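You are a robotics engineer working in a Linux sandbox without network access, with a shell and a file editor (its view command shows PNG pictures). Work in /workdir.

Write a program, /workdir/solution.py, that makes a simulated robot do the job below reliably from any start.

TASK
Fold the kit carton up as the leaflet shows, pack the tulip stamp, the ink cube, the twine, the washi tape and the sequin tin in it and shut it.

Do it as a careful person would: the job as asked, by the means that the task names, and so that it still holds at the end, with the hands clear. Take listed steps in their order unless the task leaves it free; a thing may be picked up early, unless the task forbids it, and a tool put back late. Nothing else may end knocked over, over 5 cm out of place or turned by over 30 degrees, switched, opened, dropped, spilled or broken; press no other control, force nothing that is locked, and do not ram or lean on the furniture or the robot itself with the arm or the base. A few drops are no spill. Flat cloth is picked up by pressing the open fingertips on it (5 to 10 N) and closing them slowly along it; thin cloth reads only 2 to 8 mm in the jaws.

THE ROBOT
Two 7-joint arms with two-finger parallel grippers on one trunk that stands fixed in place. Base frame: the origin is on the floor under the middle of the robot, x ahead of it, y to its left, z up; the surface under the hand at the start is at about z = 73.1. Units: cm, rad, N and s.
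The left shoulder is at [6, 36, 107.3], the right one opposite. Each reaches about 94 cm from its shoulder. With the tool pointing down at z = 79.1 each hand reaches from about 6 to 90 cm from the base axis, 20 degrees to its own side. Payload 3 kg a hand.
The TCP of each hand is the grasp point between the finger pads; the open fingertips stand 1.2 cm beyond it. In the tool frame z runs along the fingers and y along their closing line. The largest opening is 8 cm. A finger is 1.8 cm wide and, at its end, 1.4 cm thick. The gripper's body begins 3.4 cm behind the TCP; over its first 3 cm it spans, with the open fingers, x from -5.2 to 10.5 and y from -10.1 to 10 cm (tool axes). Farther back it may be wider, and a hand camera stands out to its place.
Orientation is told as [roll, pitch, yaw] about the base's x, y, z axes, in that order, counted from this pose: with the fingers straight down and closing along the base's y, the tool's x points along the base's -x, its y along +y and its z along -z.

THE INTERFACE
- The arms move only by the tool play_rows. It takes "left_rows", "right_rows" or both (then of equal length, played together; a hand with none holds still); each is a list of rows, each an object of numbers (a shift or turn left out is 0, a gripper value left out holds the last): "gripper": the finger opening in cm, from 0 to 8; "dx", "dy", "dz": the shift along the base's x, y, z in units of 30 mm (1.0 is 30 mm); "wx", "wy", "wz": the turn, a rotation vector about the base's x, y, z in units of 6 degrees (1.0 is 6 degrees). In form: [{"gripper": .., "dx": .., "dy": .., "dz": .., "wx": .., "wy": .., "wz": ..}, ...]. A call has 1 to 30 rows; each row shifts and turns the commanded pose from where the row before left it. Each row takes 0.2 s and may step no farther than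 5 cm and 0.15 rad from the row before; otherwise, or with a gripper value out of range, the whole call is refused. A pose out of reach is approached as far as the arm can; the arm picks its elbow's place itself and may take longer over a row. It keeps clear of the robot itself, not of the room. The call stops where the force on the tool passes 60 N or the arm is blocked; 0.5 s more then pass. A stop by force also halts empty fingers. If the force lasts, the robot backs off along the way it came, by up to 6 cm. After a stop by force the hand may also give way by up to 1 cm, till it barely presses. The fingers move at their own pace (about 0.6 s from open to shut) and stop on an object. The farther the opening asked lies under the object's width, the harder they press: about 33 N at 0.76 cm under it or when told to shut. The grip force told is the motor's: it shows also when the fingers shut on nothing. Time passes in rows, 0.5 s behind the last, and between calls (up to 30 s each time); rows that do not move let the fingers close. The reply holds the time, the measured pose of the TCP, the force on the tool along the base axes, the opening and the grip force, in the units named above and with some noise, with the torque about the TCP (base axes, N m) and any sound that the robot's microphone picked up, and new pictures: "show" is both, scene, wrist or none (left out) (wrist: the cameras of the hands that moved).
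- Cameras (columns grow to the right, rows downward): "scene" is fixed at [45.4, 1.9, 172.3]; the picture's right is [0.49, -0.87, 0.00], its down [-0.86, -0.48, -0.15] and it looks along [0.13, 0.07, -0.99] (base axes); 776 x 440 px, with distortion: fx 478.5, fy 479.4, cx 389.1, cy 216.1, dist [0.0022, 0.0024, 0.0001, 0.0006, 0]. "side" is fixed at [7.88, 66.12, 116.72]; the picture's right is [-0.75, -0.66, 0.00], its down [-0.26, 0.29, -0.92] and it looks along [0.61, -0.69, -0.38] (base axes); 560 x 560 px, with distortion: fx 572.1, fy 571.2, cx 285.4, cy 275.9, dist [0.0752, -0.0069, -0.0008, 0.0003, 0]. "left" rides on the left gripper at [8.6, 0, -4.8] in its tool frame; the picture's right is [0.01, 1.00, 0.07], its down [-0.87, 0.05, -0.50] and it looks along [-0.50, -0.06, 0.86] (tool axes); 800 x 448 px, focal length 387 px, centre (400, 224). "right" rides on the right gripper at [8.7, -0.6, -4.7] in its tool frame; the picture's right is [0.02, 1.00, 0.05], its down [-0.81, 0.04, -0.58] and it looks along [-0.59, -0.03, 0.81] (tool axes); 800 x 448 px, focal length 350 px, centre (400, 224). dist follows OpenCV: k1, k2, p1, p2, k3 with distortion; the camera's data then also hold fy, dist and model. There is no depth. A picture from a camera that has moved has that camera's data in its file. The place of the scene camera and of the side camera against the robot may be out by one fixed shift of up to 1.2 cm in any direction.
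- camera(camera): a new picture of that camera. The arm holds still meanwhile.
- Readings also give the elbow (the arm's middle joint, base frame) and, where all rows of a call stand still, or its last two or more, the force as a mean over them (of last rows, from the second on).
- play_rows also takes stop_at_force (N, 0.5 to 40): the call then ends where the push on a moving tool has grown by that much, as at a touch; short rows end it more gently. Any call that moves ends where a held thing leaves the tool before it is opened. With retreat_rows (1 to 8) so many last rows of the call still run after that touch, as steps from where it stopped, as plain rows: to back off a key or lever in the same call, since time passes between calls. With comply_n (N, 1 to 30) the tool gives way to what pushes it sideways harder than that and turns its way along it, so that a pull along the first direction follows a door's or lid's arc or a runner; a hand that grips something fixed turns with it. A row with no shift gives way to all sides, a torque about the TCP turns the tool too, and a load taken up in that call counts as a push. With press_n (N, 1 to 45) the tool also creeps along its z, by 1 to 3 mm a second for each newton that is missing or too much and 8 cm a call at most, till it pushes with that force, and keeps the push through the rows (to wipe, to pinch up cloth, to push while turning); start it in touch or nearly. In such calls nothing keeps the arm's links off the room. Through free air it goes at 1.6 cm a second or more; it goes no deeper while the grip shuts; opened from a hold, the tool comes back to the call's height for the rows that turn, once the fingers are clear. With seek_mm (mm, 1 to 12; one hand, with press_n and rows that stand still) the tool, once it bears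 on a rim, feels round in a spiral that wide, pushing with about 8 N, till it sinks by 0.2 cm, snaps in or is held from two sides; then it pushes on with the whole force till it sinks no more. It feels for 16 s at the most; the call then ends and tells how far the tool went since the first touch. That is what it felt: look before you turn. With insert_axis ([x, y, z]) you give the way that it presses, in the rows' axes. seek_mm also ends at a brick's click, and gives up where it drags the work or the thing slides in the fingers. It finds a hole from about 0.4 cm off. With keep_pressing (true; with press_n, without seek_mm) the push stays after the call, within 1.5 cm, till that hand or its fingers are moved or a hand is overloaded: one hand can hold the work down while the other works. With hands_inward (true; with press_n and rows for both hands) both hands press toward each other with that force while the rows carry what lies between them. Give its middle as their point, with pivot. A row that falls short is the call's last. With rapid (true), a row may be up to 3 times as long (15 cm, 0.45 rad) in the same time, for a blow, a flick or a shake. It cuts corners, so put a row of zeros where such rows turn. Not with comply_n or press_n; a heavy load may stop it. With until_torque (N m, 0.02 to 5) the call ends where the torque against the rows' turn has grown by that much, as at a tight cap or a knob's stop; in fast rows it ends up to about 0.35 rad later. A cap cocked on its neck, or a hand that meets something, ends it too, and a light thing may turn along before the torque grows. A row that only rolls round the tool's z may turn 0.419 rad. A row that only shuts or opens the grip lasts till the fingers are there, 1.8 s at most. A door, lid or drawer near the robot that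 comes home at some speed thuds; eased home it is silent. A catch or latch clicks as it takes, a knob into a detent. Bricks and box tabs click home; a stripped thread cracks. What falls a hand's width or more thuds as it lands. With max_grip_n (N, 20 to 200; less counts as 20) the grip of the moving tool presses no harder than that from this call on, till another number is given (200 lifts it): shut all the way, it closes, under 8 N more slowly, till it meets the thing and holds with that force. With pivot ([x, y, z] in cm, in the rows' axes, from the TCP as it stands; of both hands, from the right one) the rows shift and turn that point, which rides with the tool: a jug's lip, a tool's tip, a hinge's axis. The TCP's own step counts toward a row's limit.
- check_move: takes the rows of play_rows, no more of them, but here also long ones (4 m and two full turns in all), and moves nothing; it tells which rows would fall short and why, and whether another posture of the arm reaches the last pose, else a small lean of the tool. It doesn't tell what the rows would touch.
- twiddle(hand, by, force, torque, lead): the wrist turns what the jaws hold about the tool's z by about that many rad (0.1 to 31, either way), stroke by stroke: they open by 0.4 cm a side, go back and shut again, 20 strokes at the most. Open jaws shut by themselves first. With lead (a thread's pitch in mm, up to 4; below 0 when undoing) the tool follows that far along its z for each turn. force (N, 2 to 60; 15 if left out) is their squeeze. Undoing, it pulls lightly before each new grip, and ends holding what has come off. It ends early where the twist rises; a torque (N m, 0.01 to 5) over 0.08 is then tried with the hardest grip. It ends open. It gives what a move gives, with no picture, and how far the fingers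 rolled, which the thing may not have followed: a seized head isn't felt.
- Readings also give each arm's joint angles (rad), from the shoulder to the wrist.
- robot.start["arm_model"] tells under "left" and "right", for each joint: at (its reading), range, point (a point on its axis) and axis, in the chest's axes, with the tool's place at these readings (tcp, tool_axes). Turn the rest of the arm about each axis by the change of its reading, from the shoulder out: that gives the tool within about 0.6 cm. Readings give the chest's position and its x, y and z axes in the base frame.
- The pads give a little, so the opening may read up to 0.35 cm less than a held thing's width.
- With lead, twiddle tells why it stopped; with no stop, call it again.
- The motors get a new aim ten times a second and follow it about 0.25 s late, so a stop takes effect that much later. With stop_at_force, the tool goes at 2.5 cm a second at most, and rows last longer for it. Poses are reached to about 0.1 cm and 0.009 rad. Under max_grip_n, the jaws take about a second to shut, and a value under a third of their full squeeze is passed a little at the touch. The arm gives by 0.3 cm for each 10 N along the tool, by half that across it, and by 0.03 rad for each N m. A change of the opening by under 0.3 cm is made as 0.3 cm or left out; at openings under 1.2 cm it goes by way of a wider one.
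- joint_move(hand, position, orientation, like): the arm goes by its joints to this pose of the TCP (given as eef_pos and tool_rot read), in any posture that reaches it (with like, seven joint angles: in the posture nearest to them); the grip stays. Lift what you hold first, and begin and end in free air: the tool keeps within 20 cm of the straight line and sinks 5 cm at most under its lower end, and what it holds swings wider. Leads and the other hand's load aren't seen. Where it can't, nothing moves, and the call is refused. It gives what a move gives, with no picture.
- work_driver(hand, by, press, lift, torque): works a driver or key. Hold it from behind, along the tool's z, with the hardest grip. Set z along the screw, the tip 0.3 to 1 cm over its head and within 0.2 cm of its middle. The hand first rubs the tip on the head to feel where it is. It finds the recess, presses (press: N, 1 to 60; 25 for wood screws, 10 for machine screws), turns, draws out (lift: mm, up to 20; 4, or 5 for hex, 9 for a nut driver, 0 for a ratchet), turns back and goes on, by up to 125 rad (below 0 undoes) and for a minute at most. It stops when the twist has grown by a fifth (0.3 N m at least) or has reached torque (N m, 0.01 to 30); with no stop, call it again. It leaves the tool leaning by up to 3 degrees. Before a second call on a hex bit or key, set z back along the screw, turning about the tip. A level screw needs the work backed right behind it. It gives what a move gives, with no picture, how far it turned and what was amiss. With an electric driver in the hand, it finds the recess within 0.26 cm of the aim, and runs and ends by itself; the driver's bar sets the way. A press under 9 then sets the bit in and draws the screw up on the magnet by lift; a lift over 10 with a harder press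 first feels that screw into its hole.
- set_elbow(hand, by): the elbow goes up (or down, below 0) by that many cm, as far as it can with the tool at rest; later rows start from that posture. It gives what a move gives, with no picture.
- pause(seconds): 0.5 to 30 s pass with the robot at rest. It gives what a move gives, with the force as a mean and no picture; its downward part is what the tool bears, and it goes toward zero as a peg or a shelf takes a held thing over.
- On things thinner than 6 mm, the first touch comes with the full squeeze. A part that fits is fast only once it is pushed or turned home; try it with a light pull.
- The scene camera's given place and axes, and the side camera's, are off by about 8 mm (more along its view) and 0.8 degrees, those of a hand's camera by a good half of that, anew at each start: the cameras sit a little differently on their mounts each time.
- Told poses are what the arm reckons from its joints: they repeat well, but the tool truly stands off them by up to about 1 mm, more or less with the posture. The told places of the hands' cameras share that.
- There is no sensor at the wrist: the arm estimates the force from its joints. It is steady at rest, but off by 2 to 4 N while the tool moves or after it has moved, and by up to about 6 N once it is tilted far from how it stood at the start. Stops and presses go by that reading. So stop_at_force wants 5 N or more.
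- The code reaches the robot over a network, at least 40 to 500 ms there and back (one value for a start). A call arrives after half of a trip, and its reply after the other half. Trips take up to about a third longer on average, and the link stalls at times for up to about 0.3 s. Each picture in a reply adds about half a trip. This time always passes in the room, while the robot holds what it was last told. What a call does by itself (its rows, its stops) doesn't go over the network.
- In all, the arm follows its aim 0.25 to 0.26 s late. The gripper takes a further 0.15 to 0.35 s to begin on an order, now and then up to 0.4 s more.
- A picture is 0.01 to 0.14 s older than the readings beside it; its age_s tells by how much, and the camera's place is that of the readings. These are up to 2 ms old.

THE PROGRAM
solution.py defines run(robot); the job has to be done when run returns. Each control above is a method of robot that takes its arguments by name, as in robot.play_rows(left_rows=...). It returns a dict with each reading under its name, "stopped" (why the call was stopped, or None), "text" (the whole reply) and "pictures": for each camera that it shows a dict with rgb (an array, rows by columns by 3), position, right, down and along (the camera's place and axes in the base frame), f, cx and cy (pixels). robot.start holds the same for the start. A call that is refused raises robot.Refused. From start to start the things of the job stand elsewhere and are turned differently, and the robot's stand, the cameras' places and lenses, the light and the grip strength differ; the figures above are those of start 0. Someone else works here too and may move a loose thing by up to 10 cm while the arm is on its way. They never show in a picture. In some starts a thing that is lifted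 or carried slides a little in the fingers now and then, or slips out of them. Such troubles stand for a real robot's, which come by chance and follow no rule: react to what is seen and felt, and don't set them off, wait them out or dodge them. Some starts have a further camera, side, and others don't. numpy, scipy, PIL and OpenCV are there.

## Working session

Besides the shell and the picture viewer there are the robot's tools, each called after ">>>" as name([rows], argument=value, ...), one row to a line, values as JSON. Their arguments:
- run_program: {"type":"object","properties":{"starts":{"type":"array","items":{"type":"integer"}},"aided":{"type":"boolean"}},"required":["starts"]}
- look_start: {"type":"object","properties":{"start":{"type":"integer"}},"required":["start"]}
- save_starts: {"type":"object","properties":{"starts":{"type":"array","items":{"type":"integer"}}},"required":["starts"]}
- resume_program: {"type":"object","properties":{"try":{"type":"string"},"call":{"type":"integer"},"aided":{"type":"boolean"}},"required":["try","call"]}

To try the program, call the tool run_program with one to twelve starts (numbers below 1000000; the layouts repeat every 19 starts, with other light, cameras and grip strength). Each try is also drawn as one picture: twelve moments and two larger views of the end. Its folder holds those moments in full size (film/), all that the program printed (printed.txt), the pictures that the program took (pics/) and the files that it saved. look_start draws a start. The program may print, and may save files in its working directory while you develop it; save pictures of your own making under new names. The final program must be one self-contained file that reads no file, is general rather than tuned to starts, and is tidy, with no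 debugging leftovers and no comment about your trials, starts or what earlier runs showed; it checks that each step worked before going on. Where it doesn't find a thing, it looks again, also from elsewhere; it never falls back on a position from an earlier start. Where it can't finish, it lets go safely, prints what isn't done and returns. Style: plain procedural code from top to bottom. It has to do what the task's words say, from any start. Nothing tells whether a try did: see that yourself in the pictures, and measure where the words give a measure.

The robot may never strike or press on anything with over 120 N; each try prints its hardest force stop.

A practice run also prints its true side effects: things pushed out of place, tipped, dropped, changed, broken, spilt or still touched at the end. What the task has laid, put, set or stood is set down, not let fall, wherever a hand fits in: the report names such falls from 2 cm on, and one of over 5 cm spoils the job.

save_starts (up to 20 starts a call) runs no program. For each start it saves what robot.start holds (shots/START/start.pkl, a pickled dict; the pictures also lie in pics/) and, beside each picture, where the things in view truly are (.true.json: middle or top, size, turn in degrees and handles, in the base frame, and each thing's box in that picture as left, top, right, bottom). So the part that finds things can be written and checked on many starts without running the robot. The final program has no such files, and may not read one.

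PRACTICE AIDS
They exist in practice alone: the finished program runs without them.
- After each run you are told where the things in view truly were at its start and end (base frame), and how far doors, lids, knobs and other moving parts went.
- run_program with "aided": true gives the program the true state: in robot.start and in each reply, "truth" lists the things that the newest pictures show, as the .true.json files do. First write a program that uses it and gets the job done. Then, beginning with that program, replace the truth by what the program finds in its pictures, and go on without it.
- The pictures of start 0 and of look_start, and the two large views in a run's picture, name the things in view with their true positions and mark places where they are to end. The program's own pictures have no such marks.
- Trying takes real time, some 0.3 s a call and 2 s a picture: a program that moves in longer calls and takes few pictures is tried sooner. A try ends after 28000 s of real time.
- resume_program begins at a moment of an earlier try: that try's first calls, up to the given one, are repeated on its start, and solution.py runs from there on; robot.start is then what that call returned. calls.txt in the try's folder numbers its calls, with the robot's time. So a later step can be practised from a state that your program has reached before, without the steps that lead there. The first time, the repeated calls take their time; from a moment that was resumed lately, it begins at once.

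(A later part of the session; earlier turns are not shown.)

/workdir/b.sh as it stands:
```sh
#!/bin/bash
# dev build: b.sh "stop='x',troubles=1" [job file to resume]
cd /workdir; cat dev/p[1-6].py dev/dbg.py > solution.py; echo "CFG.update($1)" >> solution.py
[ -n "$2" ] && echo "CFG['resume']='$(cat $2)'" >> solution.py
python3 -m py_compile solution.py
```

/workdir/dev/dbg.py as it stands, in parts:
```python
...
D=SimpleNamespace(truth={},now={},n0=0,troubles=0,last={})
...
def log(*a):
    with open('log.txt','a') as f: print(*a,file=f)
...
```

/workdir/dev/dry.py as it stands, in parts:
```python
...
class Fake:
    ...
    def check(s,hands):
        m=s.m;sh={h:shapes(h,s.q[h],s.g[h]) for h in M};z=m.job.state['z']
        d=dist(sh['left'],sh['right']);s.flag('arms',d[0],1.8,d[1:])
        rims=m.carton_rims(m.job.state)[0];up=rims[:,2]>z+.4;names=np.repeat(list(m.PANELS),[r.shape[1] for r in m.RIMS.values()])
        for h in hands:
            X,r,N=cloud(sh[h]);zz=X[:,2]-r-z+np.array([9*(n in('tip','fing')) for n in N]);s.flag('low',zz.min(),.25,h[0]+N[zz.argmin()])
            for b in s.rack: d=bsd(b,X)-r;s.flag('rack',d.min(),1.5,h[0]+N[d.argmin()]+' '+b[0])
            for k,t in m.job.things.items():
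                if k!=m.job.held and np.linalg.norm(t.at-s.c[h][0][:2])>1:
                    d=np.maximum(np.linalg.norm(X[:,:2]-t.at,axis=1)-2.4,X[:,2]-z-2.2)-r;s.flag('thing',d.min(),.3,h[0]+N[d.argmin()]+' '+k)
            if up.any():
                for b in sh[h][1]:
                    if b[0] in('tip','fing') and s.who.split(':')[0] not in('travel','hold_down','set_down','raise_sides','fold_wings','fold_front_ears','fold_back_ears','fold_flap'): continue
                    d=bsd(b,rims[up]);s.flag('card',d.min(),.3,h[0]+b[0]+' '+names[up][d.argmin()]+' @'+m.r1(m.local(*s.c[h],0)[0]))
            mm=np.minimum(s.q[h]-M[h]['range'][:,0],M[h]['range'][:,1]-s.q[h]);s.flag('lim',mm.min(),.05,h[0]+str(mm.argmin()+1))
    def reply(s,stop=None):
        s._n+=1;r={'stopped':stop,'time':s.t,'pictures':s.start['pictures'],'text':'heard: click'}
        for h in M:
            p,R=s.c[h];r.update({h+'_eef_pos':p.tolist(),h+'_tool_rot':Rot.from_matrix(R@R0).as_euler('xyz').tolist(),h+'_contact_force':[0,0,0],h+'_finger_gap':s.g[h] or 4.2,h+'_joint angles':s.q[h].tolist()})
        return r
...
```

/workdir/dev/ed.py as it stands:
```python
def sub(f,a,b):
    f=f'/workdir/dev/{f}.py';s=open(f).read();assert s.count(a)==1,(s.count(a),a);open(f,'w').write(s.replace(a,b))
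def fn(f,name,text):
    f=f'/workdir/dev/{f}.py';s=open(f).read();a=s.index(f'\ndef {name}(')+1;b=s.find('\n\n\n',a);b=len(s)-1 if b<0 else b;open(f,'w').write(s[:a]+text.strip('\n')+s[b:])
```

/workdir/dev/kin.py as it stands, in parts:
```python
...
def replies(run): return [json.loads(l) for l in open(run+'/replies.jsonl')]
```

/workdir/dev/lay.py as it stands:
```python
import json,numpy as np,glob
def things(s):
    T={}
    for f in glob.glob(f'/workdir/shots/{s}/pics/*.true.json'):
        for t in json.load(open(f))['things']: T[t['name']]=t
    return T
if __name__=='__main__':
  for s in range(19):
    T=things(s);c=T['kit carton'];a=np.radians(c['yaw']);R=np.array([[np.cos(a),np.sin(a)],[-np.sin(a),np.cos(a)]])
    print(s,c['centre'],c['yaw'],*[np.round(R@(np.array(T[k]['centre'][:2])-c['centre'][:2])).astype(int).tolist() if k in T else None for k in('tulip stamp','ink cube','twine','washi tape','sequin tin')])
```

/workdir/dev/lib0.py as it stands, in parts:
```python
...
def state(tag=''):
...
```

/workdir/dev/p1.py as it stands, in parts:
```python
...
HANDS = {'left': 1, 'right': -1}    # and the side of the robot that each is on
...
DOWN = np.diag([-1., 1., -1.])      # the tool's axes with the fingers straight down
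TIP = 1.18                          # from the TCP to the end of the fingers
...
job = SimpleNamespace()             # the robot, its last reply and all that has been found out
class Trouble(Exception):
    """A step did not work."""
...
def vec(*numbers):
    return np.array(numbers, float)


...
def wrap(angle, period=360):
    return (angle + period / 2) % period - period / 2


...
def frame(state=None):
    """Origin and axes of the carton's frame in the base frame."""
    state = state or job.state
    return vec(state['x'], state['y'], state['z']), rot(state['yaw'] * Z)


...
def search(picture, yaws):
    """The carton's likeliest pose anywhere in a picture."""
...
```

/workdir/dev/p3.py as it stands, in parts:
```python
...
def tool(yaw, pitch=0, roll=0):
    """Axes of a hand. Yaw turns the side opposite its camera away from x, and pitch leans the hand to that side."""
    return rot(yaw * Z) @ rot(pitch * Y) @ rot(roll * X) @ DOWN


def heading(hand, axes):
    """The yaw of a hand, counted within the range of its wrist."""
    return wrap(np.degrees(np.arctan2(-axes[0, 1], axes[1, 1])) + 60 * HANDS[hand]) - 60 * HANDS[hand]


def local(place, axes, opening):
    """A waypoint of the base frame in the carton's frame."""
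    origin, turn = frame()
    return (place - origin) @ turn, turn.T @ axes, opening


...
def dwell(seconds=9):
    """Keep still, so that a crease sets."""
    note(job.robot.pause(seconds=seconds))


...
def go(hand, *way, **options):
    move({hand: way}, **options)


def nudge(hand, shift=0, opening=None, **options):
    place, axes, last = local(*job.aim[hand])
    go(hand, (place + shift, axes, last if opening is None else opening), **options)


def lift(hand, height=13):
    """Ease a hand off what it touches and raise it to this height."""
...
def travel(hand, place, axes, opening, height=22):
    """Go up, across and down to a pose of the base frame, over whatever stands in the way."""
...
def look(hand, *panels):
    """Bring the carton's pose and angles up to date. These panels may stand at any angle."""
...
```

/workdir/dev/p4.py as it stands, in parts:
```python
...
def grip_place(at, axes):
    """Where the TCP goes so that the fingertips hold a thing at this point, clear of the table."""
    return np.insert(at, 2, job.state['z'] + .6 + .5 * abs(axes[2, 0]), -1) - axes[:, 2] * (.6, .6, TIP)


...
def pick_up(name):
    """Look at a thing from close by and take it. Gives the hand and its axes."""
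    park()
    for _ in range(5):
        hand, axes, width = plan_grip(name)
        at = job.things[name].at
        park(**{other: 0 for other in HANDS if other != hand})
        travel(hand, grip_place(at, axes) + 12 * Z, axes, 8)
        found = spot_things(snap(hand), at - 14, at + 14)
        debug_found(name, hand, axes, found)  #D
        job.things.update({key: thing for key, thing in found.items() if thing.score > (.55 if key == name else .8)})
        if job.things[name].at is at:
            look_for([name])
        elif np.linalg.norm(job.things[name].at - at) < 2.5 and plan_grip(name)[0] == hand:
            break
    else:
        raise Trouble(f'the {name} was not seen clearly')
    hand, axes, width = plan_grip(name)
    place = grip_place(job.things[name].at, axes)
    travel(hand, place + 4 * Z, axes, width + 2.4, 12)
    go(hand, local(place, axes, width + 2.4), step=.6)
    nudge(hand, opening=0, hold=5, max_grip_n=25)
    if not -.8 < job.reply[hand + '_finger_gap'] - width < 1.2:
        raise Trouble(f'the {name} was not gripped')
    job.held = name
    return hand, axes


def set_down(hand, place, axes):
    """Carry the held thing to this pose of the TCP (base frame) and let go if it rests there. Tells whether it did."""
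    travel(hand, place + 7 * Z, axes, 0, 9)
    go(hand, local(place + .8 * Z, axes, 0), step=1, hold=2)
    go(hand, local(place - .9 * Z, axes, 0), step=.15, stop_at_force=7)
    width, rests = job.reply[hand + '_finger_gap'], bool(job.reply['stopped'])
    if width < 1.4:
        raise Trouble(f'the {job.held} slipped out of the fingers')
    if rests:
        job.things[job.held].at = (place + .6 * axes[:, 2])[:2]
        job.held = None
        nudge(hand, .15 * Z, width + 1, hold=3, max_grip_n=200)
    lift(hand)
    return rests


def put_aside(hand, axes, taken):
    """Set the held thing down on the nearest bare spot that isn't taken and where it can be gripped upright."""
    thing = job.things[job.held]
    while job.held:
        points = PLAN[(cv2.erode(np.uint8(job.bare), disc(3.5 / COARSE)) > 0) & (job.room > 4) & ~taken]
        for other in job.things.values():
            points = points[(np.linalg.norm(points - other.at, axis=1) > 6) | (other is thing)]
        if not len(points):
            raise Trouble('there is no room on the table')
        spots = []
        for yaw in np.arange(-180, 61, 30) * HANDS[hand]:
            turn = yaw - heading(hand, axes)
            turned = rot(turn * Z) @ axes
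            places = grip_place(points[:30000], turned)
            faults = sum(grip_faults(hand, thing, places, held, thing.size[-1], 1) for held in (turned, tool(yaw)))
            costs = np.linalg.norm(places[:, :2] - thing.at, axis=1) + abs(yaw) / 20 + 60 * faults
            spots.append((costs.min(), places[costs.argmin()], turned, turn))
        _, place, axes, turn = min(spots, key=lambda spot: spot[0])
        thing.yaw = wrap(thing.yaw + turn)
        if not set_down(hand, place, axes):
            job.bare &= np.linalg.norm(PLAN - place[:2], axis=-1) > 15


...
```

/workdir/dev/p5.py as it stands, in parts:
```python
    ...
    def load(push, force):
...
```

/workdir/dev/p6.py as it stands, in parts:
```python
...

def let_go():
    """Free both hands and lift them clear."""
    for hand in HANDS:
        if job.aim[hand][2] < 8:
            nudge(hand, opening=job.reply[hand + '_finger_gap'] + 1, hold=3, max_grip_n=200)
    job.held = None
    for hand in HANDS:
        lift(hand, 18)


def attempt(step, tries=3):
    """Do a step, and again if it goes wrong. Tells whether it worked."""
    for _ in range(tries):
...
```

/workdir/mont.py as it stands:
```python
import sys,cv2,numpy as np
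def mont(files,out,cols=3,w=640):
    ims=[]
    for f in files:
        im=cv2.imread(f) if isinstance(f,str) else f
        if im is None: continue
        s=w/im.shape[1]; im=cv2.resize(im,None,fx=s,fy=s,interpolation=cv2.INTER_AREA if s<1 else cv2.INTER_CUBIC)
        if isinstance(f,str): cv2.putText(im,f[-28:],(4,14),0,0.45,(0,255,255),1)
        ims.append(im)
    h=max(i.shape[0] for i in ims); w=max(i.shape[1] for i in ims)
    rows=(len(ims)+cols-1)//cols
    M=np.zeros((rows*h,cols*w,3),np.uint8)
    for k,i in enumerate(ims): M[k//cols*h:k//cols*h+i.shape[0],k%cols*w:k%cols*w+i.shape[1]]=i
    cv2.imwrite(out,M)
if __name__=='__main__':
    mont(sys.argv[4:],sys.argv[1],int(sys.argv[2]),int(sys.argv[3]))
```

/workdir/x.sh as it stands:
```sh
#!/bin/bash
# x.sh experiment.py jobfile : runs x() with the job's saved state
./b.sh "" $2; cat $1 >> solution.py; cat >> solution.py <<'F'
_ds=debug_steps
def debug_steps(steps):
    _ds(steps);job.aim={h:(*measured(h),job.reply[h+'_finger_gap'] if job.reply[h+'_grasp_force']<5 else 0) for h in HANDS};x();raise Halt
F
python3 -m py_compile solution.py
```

>>> resume_program(try="046_start51", call=535, aided=true)

```text
start 51: the program ran to its end; ended at 1427 s after 12 calls; force stops 0; side effects: none; picture: runs/050_start51/film.png
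truly, at the start (base frame, cm): kit carton middle [57.2, -1.3, 73.4], turned -9.0 degrees; tulip stamp middle [81.4, 0.3, 74.3], turned 153.0 degrees; kit carton inside top [57.3, -1.1, 73.6], turned -9.0 degrees; ink cube middle [78.8, 13.1, 74.2], turned -39.0 degrees; twine middle [71.6, -18.4, 74.3], turned -81.0 degrees; washi tape middle [80.9, -32.5, 74.1], turned 16.0 degrees; sequin tin middle [77.4, -5.0, 74.2], turned -159.0 degrees; kit carton right lid wing middle [70.2, 19.3, 73.4], turned to 0.0 degrees (shut 90.0, open 0.0); kit carton lid middle [60.6, 20.4, 73.4], turned to 0.0 degrees (shut 90.0, open 0.0); kit carton lid flap middle [62.1, 30.5, 73.4], turned to 0.0 degrees (shut 90.0, open 0.0); kit carton back wall middle [58.9, 9.8, 73.4], turned to -0.0 degrees (shut 90.0, open 0.0); kit carton right back ear middle [69.5, 8.2, 73.4], turned to 0.0 degrees (shut 90.0, open 0.0); kit carton left lid wing middle [51.0, 22.2, 73.4], turned to 0.0 degrees (shut 90.0, open 0.0); kit carton left back ear middle [48.4, 11.4, 73.4], turned to 0.0 degrees (shut 90.0, open 0.0); kit carton right side middle [67.8, -2.9, 73.4], turned to -0.0 degrees (shut 90.0, open 0.0); kit carton inner wall middle [54.7, -18.0, 73.4], turned to 0.0 degrees (shut 90.0, open 0.0)
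truly, at the end (base frame, cm): kit carton middle [55.5, -14.6, 73.4], turned -8.0 degrees; tulip stamp middle [50.6, -13.9, 74.6], turned 170.0 degrees; kit carton inside top [55.6, -14.5, 73.6], turned -8.0 degrees; ink cube middle [55.5, -14.7, 74.5], turned -8.0 degrees; twine middle [54.8, -19.4, 74.6], turned -29.0 degrees; washi tape middle [60.8, -14.3, 74.4], turned 15.0 degrees; sequin tin middle [55.7, -9.4, 74.5], turned -89.0 degrees; kit carton right side middle [63.6, -15.7, 76.0], turned to 89.2 degrees (shut 90.0, open 0.0); kit carton right back ear middle [61.9, -7.1, 76.0], turned to 90.6 degrees (shut 90.0, open 0.0); kit carton inner wall middle [54.5, -22.5, 76.1], turned to 92.3 degrees (shut 90.0, open 0.0); kit carton wall top middle [54.4, -22.9, 78.6], turned to 86.9 degrees (shut 90.0, open 0.0); kit carton front wall middle [54.4, -23.3, 76.0], turned to 89.4 degrees (shut 90.0, open 0.0); kit carton back wall middle [57.0, -3.9, 74.8], turned to 33.3 degrees (shut 90.0, open 0.0); kit carton left back ear middle [51.4, -5.7, 76.0], turned to 89.4 degrees (shut 90.0, open 0.0); kit carton left side middle [47.5, -13.6, 76.0], turned to 90.0 degrees (shut 90.0, open 0.0); kit carton right lid wing middle [65.5, 3.3, 82.4], turned to 96.4 degrees (shut 90.0, open 0.0)
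truly, parts that move: kit carton right lid wing turns from 90 (shut) to 0 (open) degrees: 0 at the start, 0 to 96.4 on the way, 96.4 at the end; kit carton lid turns from 90 (shut) to 0 (open) degrees: 0 at the start, 0 to 0 on the way, 0 at the end; kit carton lid flap turns from 90 (shut) to 0 (open) degrees: 0 at the start, 0 to 0 on the way, 0 at the end; kit carton back wall turns from 90 (shut) to 0 (open) degrees: -0 at the start, -0 to 33.3 on the way, 33.3 at the end; kit carton right back ear turns from 90 (shut) to 0 (open) degrees: 0 at the start, 0 to 90.7 on the way, 90.6 at the end; kit carton left lid wing turns from 90 (shut) to 0 (open) degrees: 0 at the start, 0 to 0 on the way, 0 at the end; kit carton left back ear turns from 90 (shut) to 0 (open) degrees: 0 at the start, 0 to 89.5 on the way, 89.4 at the end; kit carton right side turns from 90 (shut) to 0 (open) degrees: -0 at the start, -0 to 89.2 on the way, 89.2 at the end
open 5.23,0.01,2.21 5.4 [1.5, -0.3, 2.3] tape 5.33,0.63,1.46 3 16.0 C [55.6, -14.9]
floor 5.38,0.17,2.05 5.43 [-4.0, -0.2, 25.2] tape 5.43,0.73,1.46 7 16.0 C [55.7, -14.8]
up 5.15,0.04,3.05 5.4 [0.1, -1.3, 1.9] tape 5.23,0.63,2.26 3 16.0 C [55.6, -14.8]
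wide 5.28,0.11,2.06 6.5 [1.5, 1.9, 2.1] tape 5.33,1.23,1.26 3 16.0 C [55.7, -14.8]
up 5.20,0.01,3.09 5.4 [1.3, -0.1, 0.9] tape 5.23,0.63,2.36 3 16.0 C [55.7, -14.8]
twist 5.28,0.03,2.00 5.43 [1.2, -1.0, 8.7] tape 5.33,0.53,1.76 17 15.0 C [55.5, -14.6]
up 5.23,0.06,3.06 5.4 [1.1, -1.8, 0.6] tape 5.33,0.63,2.16 1 16.0 C [55.5, -14.6]
dwell 5.23,0.02,1.96 5.4 [0.1, 0.9, 8.1] tape 5.33,0.63,1.16 0 15.0 C [55.5, -14.6]
up 5.21,0.04,3.11 5.4 [1.3, 0.1, 2.5] tape 5.33,0.53,1.16 0 15.0 C [55.5, -14.6]
```

```bash
cd /workdir && python3 mont.py v/o.png 2 700 $(ls runs/050*/pics/*right.png | tail -2)
```

```text
(no output)
```

View /workdir/v/o.png

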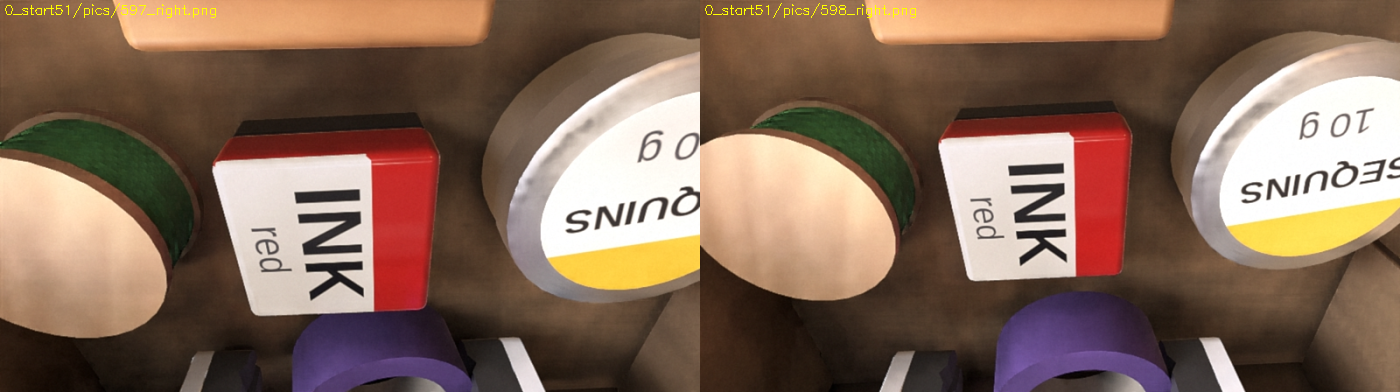

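```bash
cd /workdir && cat > dev/x1.py <<'E'
def x():
    h='right';o,A=frame();rng=np.random.default_rng(1)
    def pos(k): return (D.truth[k]['centre']-o)@A
    for k,xy,n in(('washi tape',(20,-14),18),('sequin tin',(20,-4),9)):
        if k=='sequin tin':
            w=pos(k);go(h,(vec(20,-14,12),DOWN,6),(vec(*w[:2],12),tool(90),6),(vec(*w[:2],3),tool(90),6));go(h,(vec(*w[:2],2.2),tool(90),6),step=.3);nudge(h,opening=0,hold=5,max_grip_n=25)
        lift(h,10);go(h,(vec(*xy,10),DOWN,0),(vec(*xy,3),DOWN,0));go(h,(vec(*xy,1.85),DOWN,0),step=.3);go(h,(vec(*xy,1.3),DOWN,6),step=.2,hold=3);nudge(h,1.5*Z);z0=pos(k)[2];print(k,z0)
        for i in range(n):
            up=(.6,.9,.35)[i%3];R=tool(rng.uniform(-20,40));z=TIP+up
            def at(dz,g): return vec(*w,z+dz),R,g
            w=pos(k)[:2]+rng.normal(0,.15,2)
            go(h,at(2.5,6.5),at(0,6.5),step=1);go(h,at(0,0),hold=5,max_grip_n=25);g=job.reply['right_finger_gap']
            go(h,at(3,0),at(.5,0),at(.05,0),step=.5);w0=pos(k)
            go(h,at(.1,g+1),hold=3,max_grip_n=200);s=f'up{up} yaw{wrap(heading(h,R)-D.truth[k]["yaw"]):.0f} g{g} moved{np.linalg.norm((pos(k)-w0)[:2]):.1f}'
            for sh in(.15,.3,.5,.8):
                go(h,at(1,g+1),step=.5)
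                if pos(k)[2]<z0+.4: break
                s+=f' STUCK shear{min(sh,up)}';go(h,at(-min(sh,up),g+1),step=.3,hold=2);s+=f"(t{D.truth[k]['tilt']})"
            print(s)
E
./x.sh dev/x1.py runs/046_start51/job12_453.b64
```

```text
(no output)
```

>>> resume_program(try="046_start51", call=535, aided=true)

```text
start 51: the program ran to its end; ended at 1743 s after 148 calls; force stops 0; side effects: none; picture: runs/051_start51/film.png
truly, at the start (base frame, cm): kit carton middle [57.2, -1.3, 73.4], turned -9.0 degrees; tulip stamp middle [81.4, 0.3, 74.3], turned 153.0 degrees; kit carton inside top [57.3, -1.1, 73.6], turned -9.0 degrees; ink cube middle [78.8, 13.1, 74.2], turned -39.0 degrees; twine middle [71.6, -18.4, 74.3], turned -81.0 degrees; washi tape middle [80.9, -32.5, 74.1], turned 16.0 degrees; sequin tin middle [77.4, -5.0, 74.2], turned -159.0 degrees; kit carton right lid wing middle [70.2, 19.3, 73.4], turned to 0.0 degrees (shut 90.0, open 0.0); kit carton lid middle [60.6, 20.4, 73.4], turned to 0.0 degrees (shut 90.0, open 0.0); kit carton lid flap middle [62.1, 30.5, 73.4], turned to 0.0 degrees (shut 90.0, open 0.0); kit carton back wall middle [58.9, 9.8, 73.4], turned to -0.0 degrees (shut 90.0, open 0.0); kit carton right back ear middle [69.5, 8.2, 73.4], turned to 0.0 degrees (shut 90.0, open 0.0); kit carton left lid wing middle [51.0, 22.2, 73.4], turned to 0.0 degrees (shut 90.0, open 0.0); kit carton left back ear middle [48.4, 11.4, 73.4], turned to 0.0 degrees (shut 90.0, open 0.0); kit carton right side middle [67.8, -2.9, 73.4], turned to -0.0 degrees (shut 90.0, open 0.0); kit carton inner wall middle [54.7, -18.0, 73.4], turned to 0.0 degrees (shut 90.0, open 0.0)
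truly, at the end (base frame, cm): kit carton middle [55.6, -14.9, 73.4], turned 0.0 degrees; tulip stamp middle [50.6, -14.9, 74.6], turned 178.0 degrees; kit carton inside top [55.6, -14.7, 73.6], turned 0.0 degrees; ink cube middle [55.6, -14.9, 74.5], turned 0.0 degrees; twine middle [55.5, -19.7, 74.6], turned -21.0 degrees; washi tape middle [75.9, -27.9, 74.1], turned 30.0 degrees; sequin tin middle [75.5, -19.2, 74.2], turned -171.0 degrees; kit carton right side middle [63.8, -14.8, 76.0], turned to 89.2 degrees (shut 90.0, open 0.0); kit carton right back ear middle [60.9, -6.5, 76.0], turned to 90.7 degrees (shut 90.0, open 0.0); kit carton inner wall middle [55.6, -22.8, 76.1], turned to 92.5 degrees (shut 90.0, open 0.0); kit carton front wall middle [55.6, -23.5, 76.0], turned to 89.4 degrees (shut 90.0, open 0.0); kit carton wall top middle [55.6, -23.2, 78.6], turned to 86.7 degrees (shut 90.0, open 0.0); carton leaflet middle [96.3, -6.5, 86.6], turned -92.0 degrees; kit carton back wall middle [55.5, -4.1, 74.8], turned to 33.2 degrees (shut 90.0, open 0.0); kit carton right lid wing middle [63.0, 4.3, 82.4], turned to 96.4 degrees (shut 90.0, open 0.0); kit carton left back ear middle [50.3, -6.6, 76.0], turned to 89.5 degrees (shut 90.0, open 0.0)
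truly, parts that move: kit carton right lid wing turns from 90 (shut) to 0 (open) degrees: 0 at the start, 0 to 96.4 on the way, 96.4 at the end; kit carton lid turns from 90 (shut) to 0 (open) degrees: 0 at the start, -1.1 to 0 on the way, -1.1 at the end; kit carton lid flap turns from 90 (shut) to 0 (open) degrees: 0 at the start, 0 to 0 on the way, 0 at the end; kit carton back wall turns from 90 (shut) to 0 (open) degrees: -0 at the start, -0 to 33.2 on the way, 33.2 at the end; kit carton right back ear turns from 90 (shut) to 0 (open) degrees: 0 at the start, 0 to 90.7 on the way, 90.7 at the end; kit carton left lid wing turns from 90 (shut) to 0 (open) degrees: 0 at the start, 0 to 99 on the way, 99 at the end; kit carton left back ear turns from 90 (shut) to 0 (open) degrees: 0 at the start, 0 to 89.5 on the way, 89.5 at the end; kit carton right side turns from 90 (shut) to 0 (open) degrees: -0 at the start, -0 to 89.2 on the way, 89.2 at the end
washi tape 1.960000000000008
up0.6 yaw-10 g4.26 moved0.0
up0.9 yaw16 g4.22 moved0.0
up0.35 yaw9 g4.29 moved0.0
up0.6 yaw-39 g4.29 moved0.0
up0.9 yaw-20 g4.26 moved0.0
up0.35 yaw-14 g4.22 moved0.0
up0.6 yaw-29 g4.33 moved0.0
up0.9 yaw-24 g4.29 moved0.0
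up0.35 yaw16 g4.22 moved0.0
up0.6 yaw-25 g4.33 moved0.0
up0.9 yaw-35 g4.29 moved0.0
up0.35 yaw-5 g4.33 moved0.1
up0.6 yaw-11 g4.26 moved0.0
up0.9 yaw-5 g4.29 moved0.0
up0.35 yaw-27 g4.33 moved0.0
up0.6 yaw-12 g4.22 moved0.4
up0.9 yaw-1 g4.33 moved0.0
up0.35 yaw-39 g4.29 moved0.0
sequin tin 0.960000000000008
up0.6 yaw156 g4.6 moved0.4
up0.9 yaw-156 g4.6 moved0.0
up0.35 yaw150 g4.56 moved0.0
up0.6 yaw-160 g4.6 moved0.4
up0.9 yaw-171 g4.52 moved0.0
up0.35 yaw160 g4.6 moved0.0
up0.6 yaw176 g4.56 moved0.5
up0.9 yaw-169 g4.52 moved0.0
up0.35 yaw-156 g4.6 moved0.0
```

```bash
cd /workdir && python3 - <<'E'
s=open('dev/x1.py').read()
s=s.replace("z0=pos(k)[2];print(k,z0)","z0=.95").replace("up=(.6,.9,.35)[i%3];R=tool(rng.uniform(-20,40))","up=(.5,.6,.7,.8,.9,1.)[i%6];R=tool(wrap(D.truth[k]['yaw']-16+22.5*(i//6%2),90))").replace(",18),",",36),").replace(",9)):",",12)):").replace("rng.normal(0,.15,2)","rng.normal(0,.1,2)")
s=s.replace("            print(s)","            if 'moved0.0' not in s or 'STUCK' in s: print(k[:4],i,s)").replace("(.15,.3,.5,.8)","(.25,.25,.5,.8)")
open('dev/x1.py','w').write(s)
E
./x.sh dev/x1.py runs/046_start51/job12_453.b64
```

```text
(no output)
```

>>> resume_program(try="046_start51", call=535, aided=true)

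```text
start 51: the program crashed; ended at 1776 s after 167 calls; force stops 1, the hardest at 60 N; side effects: kit tape is still touched; picture: runs/052_start51/film.png
truly, at the start (base frame, cm): kit carton middle [57.2, -1.3, 73.4], turned -9.0 degrees; tulip stamp middle [81.4, 0.3, 74.3], turned 153.0 degrees; kit carton inside top [57.3, -1.1, 73.6], turned -9.0 degrees; ink cube middle [78.8, 13.1, 74.2], turned -39.0 degrees; twine middle [71.6, -18.4, 74.3], turned -81.0 degrees; washi tape middle [80.9, -32.5, 74.1], turned 16.0 degrees; sequin tin middle [77.4, -5.0, 74.2], turned -159.0 degrees; kit carton right lid wing middle [70.2, 19.3, 73.4], turned to 0.0 degrees (shut 90.0, open 0.0); kit carton lid middle [60.6, 20.4, 73.4], turned to 0.0 degrees (shut 90.0, open 0.0); kit carton lid flap middle [62.1, 30.5, 73.4], turned to 0.0 degrees (shut 90.0, open 0.0); kit carton back wall middle [58.9, 9.8, 73.4], turned to -0.0 degrees (shut 90.0, open 0.0); kit carton right back ear middle [69.5, 8.2, 73.4], turned to 0.0 degrees (shut 90.0, open 0.0); kit carton left lid wing middle [51.0, 22.2, 73.4], turned to 0.0 degrees (shut 90.0, open 0.0); kit carton left back ear middle [48.4, 11.4, 73.4], turned to 0.0 degrees (shut 90.0, open 0.0); kit carton right side middle [67.8, -2.9, 73.4], turned to -0.0 degrees (shut 90.0, open 0.0); kit carton inner wall middle [54.7, -18.0, 73.4], turned to 0.0 degrees (shut 90.0, open 0.0)
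truly, at the end (base frame, cm): kit carton middle [55.6, -14.9, 73.4], turned 0.0 degrees; tulip stamp middle [50.6, -14.9, 74.6], turned 178.0 degrees; kit carton inside top [55.6, -14.7, 73.6], turned 0.0 degrees; ink cube middle [55.6, -14.9, 74.5], turned 0.0 degrees; twine middle [55.5, -19.7, 74.6], turned -21.0 degrees; washi tape middle [75.4, -28.7, 74.2], turned 9.0 degrees; sequin tin middle [55.1, -9.6, 74.5], turned -82.0 degrees; kit carton right side middle [63.8, -14.8, 76.0], turned to 89.2 degrees (shut 90.0, open 0.0); kit carton front wall middle [55.6, -23.5, 76.0], turned to 89.4 degrees (shut 90.0, open 0.0); kit carton inner wall middle [55.6, -22.8, 76.1], turned to 92.5 degrees (shut 90.0, open 0.0); kit carton wall top middle [55.6, -23.2, 78.6], turned to 86.7 degrees (shut 90.0, open 0.0); model window wall middle [62.9, -45.0, 79.6], turned -15.0 degrees; wall rack middle [59.9, -46.7, 74.6], turned -105.0 degrees; model clock wall middle [64.8, -51.0, 79.6], turned -15.0 degrees; kit carton right back ear middle [60.9, -6.5, 76.0], turned to 90.7 degrees (shut 90.0, open 0.0); model tulip middle [51.6, -47.4, 76.9], turned -105.0 degrees
truly, parts that move: kit carton right lid wing turns from 90 (shut) to 0 (open) degrees: 0 at the start, 0 to 96.4 on the way, 96.4 at the end; kit carton lid turns from 90 (shut) to 0 (open) degrees: 0 at the start, 0 to 0 on the way, 0 at the end; kit carton lid flap turns from 90 (shut) to 0 (open) degrees: 0 at the start, 0 to 0 on the way, 0 at the end; kit carton back wall turns from 90 (shut) to 0 (open) degrees: -0 at the start, -0 to 33.2 on the way, 33.2 at the end; kit carton right back ear turns from 90 (shut) to 0 (open) degrees: 0 at the start, 0 to 90.7 on the way, 90.7 at the end; kit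 carton left lid wing turns from 90 (shut) to 0 (open) degrees: 0 at the start, 0 to 0 on the way, 0 at the end; kit carton left back ear turns from 90 (shut) to 0 (open) degrees: 0 at the start, 0 to 89.5 on the way, 89.5 at the end; kit carton right side turns from 90 (shut) to 0 (open) degrees: -0 at the start, -0 to 89.2 on the way, 89.2 at the end
wash 5 up1.0 yaw-16 g4.22 moved0.1
wash 7 up0.6 yaw6 g4.29 moved0.1
Traceback (most recent call last):
  File "solution.py", line 1344, in run
    try: _run(robot);log('END',N(),job.reply['time'])
         ~~~~^^^^^^^
  File "solution.py", line 1270, in run
    steps = debug_steps(steps)  #D
  File "solution.py", line 1369, in debug_steps
    _ds(steps);job.aim={h:(*measured(h),job.reply[h+'_finger_gap'] if job.reply[h+'_grasp_force']<5 else 0) for h in HANDS};x();raise Halt
                                                                                                                            ~^^
  File "solution.py", line 1359, in x
    go(h,at(2.5,6.5),at(0,6.5),step=1);go(h,at(0,0),hold=5,max_grip_n=25);g=job.reply['right_finger_gap']
                                       ~~^^^^^^^^^^^^^^^^^^^^^^^^^^^^^^^^
  File "solution.py", line 449, in go
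    move({hand: way}, **options)
    ~~~~^^^^^^^^^^^^^^^^^^^^^^^^
  File "solution.py", line 439, in move
    raise Trouble(why)
<run_path>.Trouble: stopped in row 1 (right hand): the force on the tool passed its limit at 60 N (the readings are from after the stop); the commanded pose is now the measured one
```

```bash
cd /workdir && tail -9 runs/052*/log.txt | sed -E 's/ L\[[^]]*\] F\[[^]]*\] g[0-9.-]+//; s/<debug_steps:[0-9]*//; s/ C\[[^]]*\] y-?[0-9]+ t[0-9]+//' | cut -c1-200
```

```text
  n612 t1760 x:1361 R[19.94,-13.70,1.65] F[1,-1,4] g5.32
  n613 t1761 x:1363 R[19.93,-13.70,2.58] F[2,-1,3] g5.32
  n614 t1763 x:1359 R[19.80,-13.83,1.74] F[1,-1,4] g6.54
  n615 t1766 x:1359 R[19.80,-13.83,1.73] F[1,-1,4] g4.33
  n616 t1770 x:1360 R[19.78,-13.84,1.74] F[2,-0,4] g4.33
  n617 t1772 x:1361 R[19.79,-13.85,1.83] F[1,-1,4] g5.32
  n618 t1773 x:1363 R[19.78,-13.84,2.74] F[1,1,2] g5.32
  n619 t1775 x:1359 R[19.91,-13.88,1.79] F[-0,-2,3] g6.54
  n620 t1776 x:1359 R[19.92,-13.85,1.79] F[0,-1,5] g4.33 STOP:row 1 (right hand): the force on the tool passed its limit at 60 N (the readings are from
```

```bash
cd /workdir && head -13 runs/051*/log.txt | sed -E 's/ L\[[^]]*\] F\[[^]]*\] g[0-9.-]+//; s/<debug_steps:[0-9]*//; s/ C\[[^]]*\] y-?[0-9]+ t[0-9]+//; s/ [a-z]+=[0-9-]+//g' | cut -c1-200; python3 - <<'E'
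import json
for d in('051','052'):
  R=[json.loads(l) for l in open(f'/workdir/runs/{d}_start51/replies.jsonl')]
  print(d,[round(r['right_eef_pos'][2]-73.24,2) for r in R if r['right_grasp_force']>5][::2],set(round(r['right_grasp_force']) for r in R))
import glob
for f in sorted(glob.glob('/workdir/shots/*/pics/000_scene.true.json')+glob.glob('/workdir/shots/*/*scene*.true.json'))[:12]:
    T=json.load(open(f));T=T if isinstance(T,list) else T.get('things',T)
    print(*[(t['name'][:4],t['size']) for t in T if t['name'] in('washi tape','sequin tin','twine','ink cube','tulip stamp')])
E
```

```text
  n454 t1394 lift:461<x:1354 R[5.16,0.05,9.92] F[0,-1,2] g4.22
  n455 t1397 x:1354 R[19.95,-14.10,2.97] F[1,1,2] g4.22 wash[75.5,-28.9,2.1]t0
  n456 t1399 x:1354 R[19.90,-14.11,1.85] F[0,-0,2] g4.22 wash[75.5,-28.9,1.0]t0
  n457 t1401 x:1354 R[20.00,-13.85,1.59] F[-0,2,7] g6.04 wash[75.6,-27.9,1.8]t26
  n458 t1402 x:1354 R[19.97,-14.07,2.79] F[1,1,1] g6.0
  n459 t1404 x:1359 R[20.09,-13.18,1.80] F[1,-1,4] g6.5 wash[75.5,-27.2,0.9]t0
  n460 t1407 x:1359 R[20.09,-13.15,1.81] F[0,-1,4] g4.26 wash[75.7,-27.9,0.9]t0
  n461 t1410 x:1360 R[20.08,-13.21,1.85] F[2,0,2] g4.26
  n462 t1412 x:1361 R[20.08,-13.21,1.85] F[2,-0,2] g5.24
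  n463 t1413 x:1363 R[20.08,-13.21,2.72] F[0,-2,3] g5.24
  n464 t1416 x:1359 R[20.25,-13.20,2.11] F[2,-0,3] g6.46
  n465 t1418 x:1359 R[20.25,-13.21,2.11] F[2,-0,3] g4.22
  n466 t1422 x:1360 R[20.32,-13.16,2.17] F[0,1,2] g4.22
051 [9.92, 1.85, 1.85, 2.17, 1.57, 1.79, 2.07, 1.6, 1.8, 2.11, 1.56, 1.81, 2.09, 1.54, 1.83, 2.07, 1.56, 1.82, 2.1, 1.57, 9.98, 1.86, 1.8, 2.13, 1.59, 1.88, 2.15, 1.63, 1.86, 2.18, 1.61] {0, 1, 22, 23, 24, 25}
052 [9.92, 1.85, 1.67, 1.84, 1.9, 2.04, 2.04, 2.25, 1.69, 1.76, 1.88, 1.96, 2.11, 2.2, 1.72, 1.76, 1.89, 1.96, 2.07, 2.2, 1.66, 1.79, 1.86, 1.99, 2.07, 2.17, 1.67, 1.81, 1.87, 2.0, 2.02, 2.13, 1.65, 1.74] {0, 1, 9, 22, 23, 24, 25}
('tuli', [3.6, 4.4, 2.0]) ('ink ', [3.4, 3.4, 1.8]) ('twin', [4.0, 4.0, 2.1]) ('wash', [4.1, 4.1, 1.9]) ('sequ', [4.5, 4.5, 1.7])
('tuli', [3.6, 4.4, 2.0]) ('ink ', [3.6, 3.6, 1.9]) ('twin', [3.9, 3.9, 2.0]) ('wash', [4.2, 4.2, 1.9]) ('sequ', [4.3, 4.3, 1.9])
('tuli', [3.6, 4.4, 2.0]) ('ink ', [3.6, 3.6, 1.9]) ('twin', [3.7, 3.7, 2.1]) ('wash', [4.3, 4.3, 1.7]) ('sequ', [4.3, 4.3, 1.7])
('tuli', [3.6, 4.4, 2.0]) ('ink ', [3.5, 3.5, 1.9]) ('twin', [3.7, 3.7, 2.2]) ('wash', [4.2, 4.2, 1.7]) ('sequ', [4.9, 4.9, 1.9])
('tuli', [3.6, 4.4, 2.0]) ('ink ', [3.4, 3.4, 2.0]) ('twin', [3.8, 3.8, 2.1]) ('wash', [4.4, 4.4, 1.7]) ('sequ', [4.9, 4.9, 1.8])
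('tuli', [3.6, 4.4, 2.0]) ('ink ', [3.4, 3.4, 1.9]) ('twin', [3.9, 3.9, 2.0]) ('wash', [4.4, 4.4, 1.7]) ('sequ', [4.7, 4.7, 1.8])
('tuli', [3.6, 4.4, 2.0]) ('ink ', [3.6, 3.6, 1.8]) ('twin', [3.8, 3.8, 2.0]) ('wash', [4.7, 4.7, 1.8]) ('sequ', [4.6, 4.6, 1.7])
('tuli', [3.6, 4.4, 2.0]) ('ink ', [3.5, 3.5, 2.0]) ('twin', [3.8, 3.8, 2.0]) ('wash', [4.6, 4.6, 1.7]) ('sequ', [4.5, 4.5, 1.9])
('tuli', [3.6, 4.4, 2.0]) ('ink ', [3.8, 3.8, 2.0]) ('twin', [3.6, 3.6, 1.9]) ('wash', [4.2, 4.2, 1.8]) ('sequ', [4.3, 4.3, 1.7])
('tuli', [3.6, 4.4, 2.0]) ('ink ', [3.8, 3.8, 1.9]) ('twin', [3.5, 3.5, 2.0]) ('wash', [4.4, 4.4, 1.7]) ('sequ', [4.7, 4.7, 1.8])
('tuli', [3.6, 4.4, 2.0]) ('ink ', [3.7, 3.7, 1.8]) ('twin', [3.5, 3.5, 2.2]) ('wash', [4.7, 4.7, 1.8]) ('sequ', [4.5, 4.5, 1.8])
('tuli', [3.6, 4.4, 2.0]) ('ink ', [3.4, 3.4, 1.8]) ('twin', [4.0, 4.0, 2.1]) ('wash', [4.1, 4.1, 1.9]) ('sequ', [4.5, 4.5, 1.7])
```

```bash
cd /workdir/dev && export OMP_NUM_THREADS=1 OPENBLAS_NUM_THREADS=1 && python3 - <<'E'
from ed import *
sub('p4',"job.state['z'] + .6 + .5 * abs(axes[2, 0])","job.state['z'] + .8 + .15 * abs(axes[2, 0])")
sub('p4',"""    job.held = name
    return hand, axes
""","""    job.held = SimpleNamespace(name=name, origin=(hand, place, axes))
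    return hand, axes


def release(hand):
    \"\"\"Let go of a thing, and feel just above it that it doesn't cling to a pad.\"\"\"
    place, axes, _ = local(*job.aim[hand])
    opening = job.reply[hand + '_finger_gap'] + 1
    for _ in range(8):
        go(hand, (place + .1 * Z, axes, opening), hold=3)
        go(hand, (place + 1.8 * Z, axes, opening))
        nudge(hand, opening=0, hold=4)
        if job.reply[hand + '_finger_gap'] < 1.4:
            break
        go(hand, (place + .1 * Z, axes, 0), (place - .3 * Z, axes, opening), step=.3, hold=3)
        dwell()
    nudge(hand, opening=opening, max_grip_n=200)
""")
fn('p4','set_down','''
def set_down(hand, place, axes):
    """Carry the held thing to this pose of the TCP (base frame) and let go if it rests there. Tells whether it did."""
    travel(hand, place + 7 * Z, axes, 0, 9)
    go(hand, local(place + .8 * Z, axes, 0), step=1, hold=2)
    go(hand, local(place - .9 * Z, axes, 0), step=.15, stop_at_force=7)
    rests = bool(job.reply['stopped'])
    if job.reply[hand + '_finger_gap'] < 1.4:
        raise Trouble(f'the {job.held.name} slipped out of the fingers')
    if rests:
        job.things[job.held.name].at = (place + .6 * axes[:, 2])[:2]
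        job.held = None
        release(hand)
    lift(hand)
    return rests
''')
sub('p4',"thing = job.things[job.held]","thing = job.things[job.held.name]")
fn('p6','let_go','''
def let_go():
    """Put back what is held, free both hands and lift them clear."""
    if job.held and job.reply[job.held.origin[0] + '_finger_gap'] > 1.4:
        set_down(*job.held.origin)
    job.held = None
    for hand in HANDS:
        if job.aim[hand][2] < 8:
            nudge(hand, opening=job.reply[hand + '_finger_gap'] + 1, hold=3, max_grip_n=200)
    for hand in HANDS:
        lift(hand, 18)
''')
s=open('dry.py').read()
s=s.replace("k!=m.job.held and","k!=getattr(m.job.held,'name',0) and").replace("s.g[h] or 4.2,","s.g[h] or (.8 if getattr(s,'who','')[:7] in('release','hold_tr') else 4.2),")
open('dry.py','w').write(s)
E
cd .. && ./b.sh "troubles=3" && time python3 dev/dry.py none jobs/*/j.b64 | cut -c1-200 | tail -n +12 | grep -v "lock_front\|pick_up\|set_down"
```

```text
multiprocessing.pool.RemoteTraceback: 
"""
Traceback (most recent call last):
  File "/workdir/dev/dry.py", line 69, in dry
    os.makedirs('/tmp/fk',exist_ok=True);os.chdir('/tmp/fk');m.run(r);w=m.work_pose()
                                                             ~~~~~^^^
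  File "/workdir/solution.py", line 1361, in run
    try: _run(robot);log('END',N(),job.reply['time'])
         ~~~~^^^^^^^
  File "/workdir/solution.py", line 1289, in run
    if not attempt(step):
           ~~~~~~~^^^^^^
  File "/workdir/solution.py", line 1262, in attempt
    step()
    ~~~~^^
  File "/workdir/solution.py", line 1354, in wrapped
    step()
    ~~~~^^
  File "/workdir/solution.py", line 846, in lay_out
    make_room()
    ~~~~~~~~~^^
  File "/workdir/solution.py", line 799, in make_room
    put_aside(hand, axes, cv2.dilate(np.uint8(taken), disc(1.5 / COARSE)) > 0)
    ~~~~~~~~~^^^^^^^^^^^^^^^^^^^^^^^^^^^^^^^^^^^^^^^^^^^^^^^^^^^^^^^^^^^^^^^^^
  File "/workdir/dev/dry.py", line 67, in put
    n=m.job.held;a=m.job.things[n].at;pa(h,ax,taken);picks.append(f"{h[0]}:{n[:3]}({m.r1(a,0)})>({m.r1(m.job.things[n].at,0)})")
                   ~~~~~~~~~~~~^^^
TypeError: unhashable type: 'types.SimpleNamespace'
"""

The above exception was the direct cause of the following exception:

Traceback (most recent call last):
  File "/workdir/dev/dry.py", line 73, in <module>
    R=Pool(2).starmap(dry,[(os.path.abspath(f),sys.argv[1]) for f in sys.argv[2:]]);A={}
TypeError: unhashable type: 'types.SimpleNamespace'

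real	0m0.868s
user	0m1.241s
sys	0m0.073s
```

```bash
cd /workdir && export OMP_NUM_THREADS=1 OPENBLAS_NUM_THREADS=1 && sed -i 's/n=m.job.held;a=/n=m.job.held.name;a=/' dev/dry.py && python3 dev/dry.py none jobs/*/j.b64 2>&1| cut -c1-200 | tail -n +12 | grep -v "lock_front\|pick_up\|set_down"
```

```text
break_crease:914<raise_sides:958 arms 1.6 ('cam', 'body2') all
break_crease:917<raise_sides:958 arms 1.5 ('cam', 'body2') all
hold_down:878<raise_front:1040 card -0.12 lbody far back ear @-0.2,11.5,0.2 all
lay_lid_back:1147<fold_wings:1156 card -1.09 lbody2 flap @0.0,28.4,5.7 all
break_crease:917<fold_wings:1164 arms 1.2 ('body', 'bbox') all
raise_back:1131 card -0.55 lbody flap @0.0,28.7,3.4 all
raise_back:1136 card -0.63 lbbox flap @0.0,19.6,17.1 all
lift:461<travel:482 rack 1.17 rcam model window wall [16]
shut:1219 card -0.62 lbbox flap @0.0,18.9,17.5 all
shut:1223 card 0.01 lbody2 far wing @0.0,4.6,8.8 all
shut:1231 card -1.04 rbbox flap @0.0,-5.4,7.7 all
shut:1232 card -1.04 rbbox flap @0.0,-5.4,7.7 all
shut:1222 rack 0.69 rcam model window wall [3]
travel:484<park:499 lim 0.03 r1 [7]
```

```bash
cd /workdir; cat > sm.sh <<'E'
#!/bin/bash
# summary of a batch
for d in runs/$1*; do echo "== $d $(grep -c 'look.*break_crease' $d/log.txt) bite-looks; $(tail -1 $d/log.txt | cut -c1-30)"; grep -E "TROUBLE|heard: *[^c ]|STOP" $d/log.txt | grep -v "changed by as much" | sed -E 's/ L\[.*(STOP|heard)/ \1/' | cut -c1-170; python3 - $d <<'F'
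import sys,re
for l in open(sys.argv[1]+'/log.txt'):
    m=re.search(r'^look.*err\[(.*?),(.*?)\] y(\S+)',l)
    if m and (max(abs(float(m[1])),abs(float(m[2])))>.33 or abs(float(m[3]))>1.2) or l.startswith('look') and any(abs(int(a)-int(b))>15 for a,b in re.findall(r'!\w+=(-?\d+)/(-?\d+)',l)): print(l.strip()[:150])
F
done
E
chmod +x sm.sh
```

```text
(no output)
```

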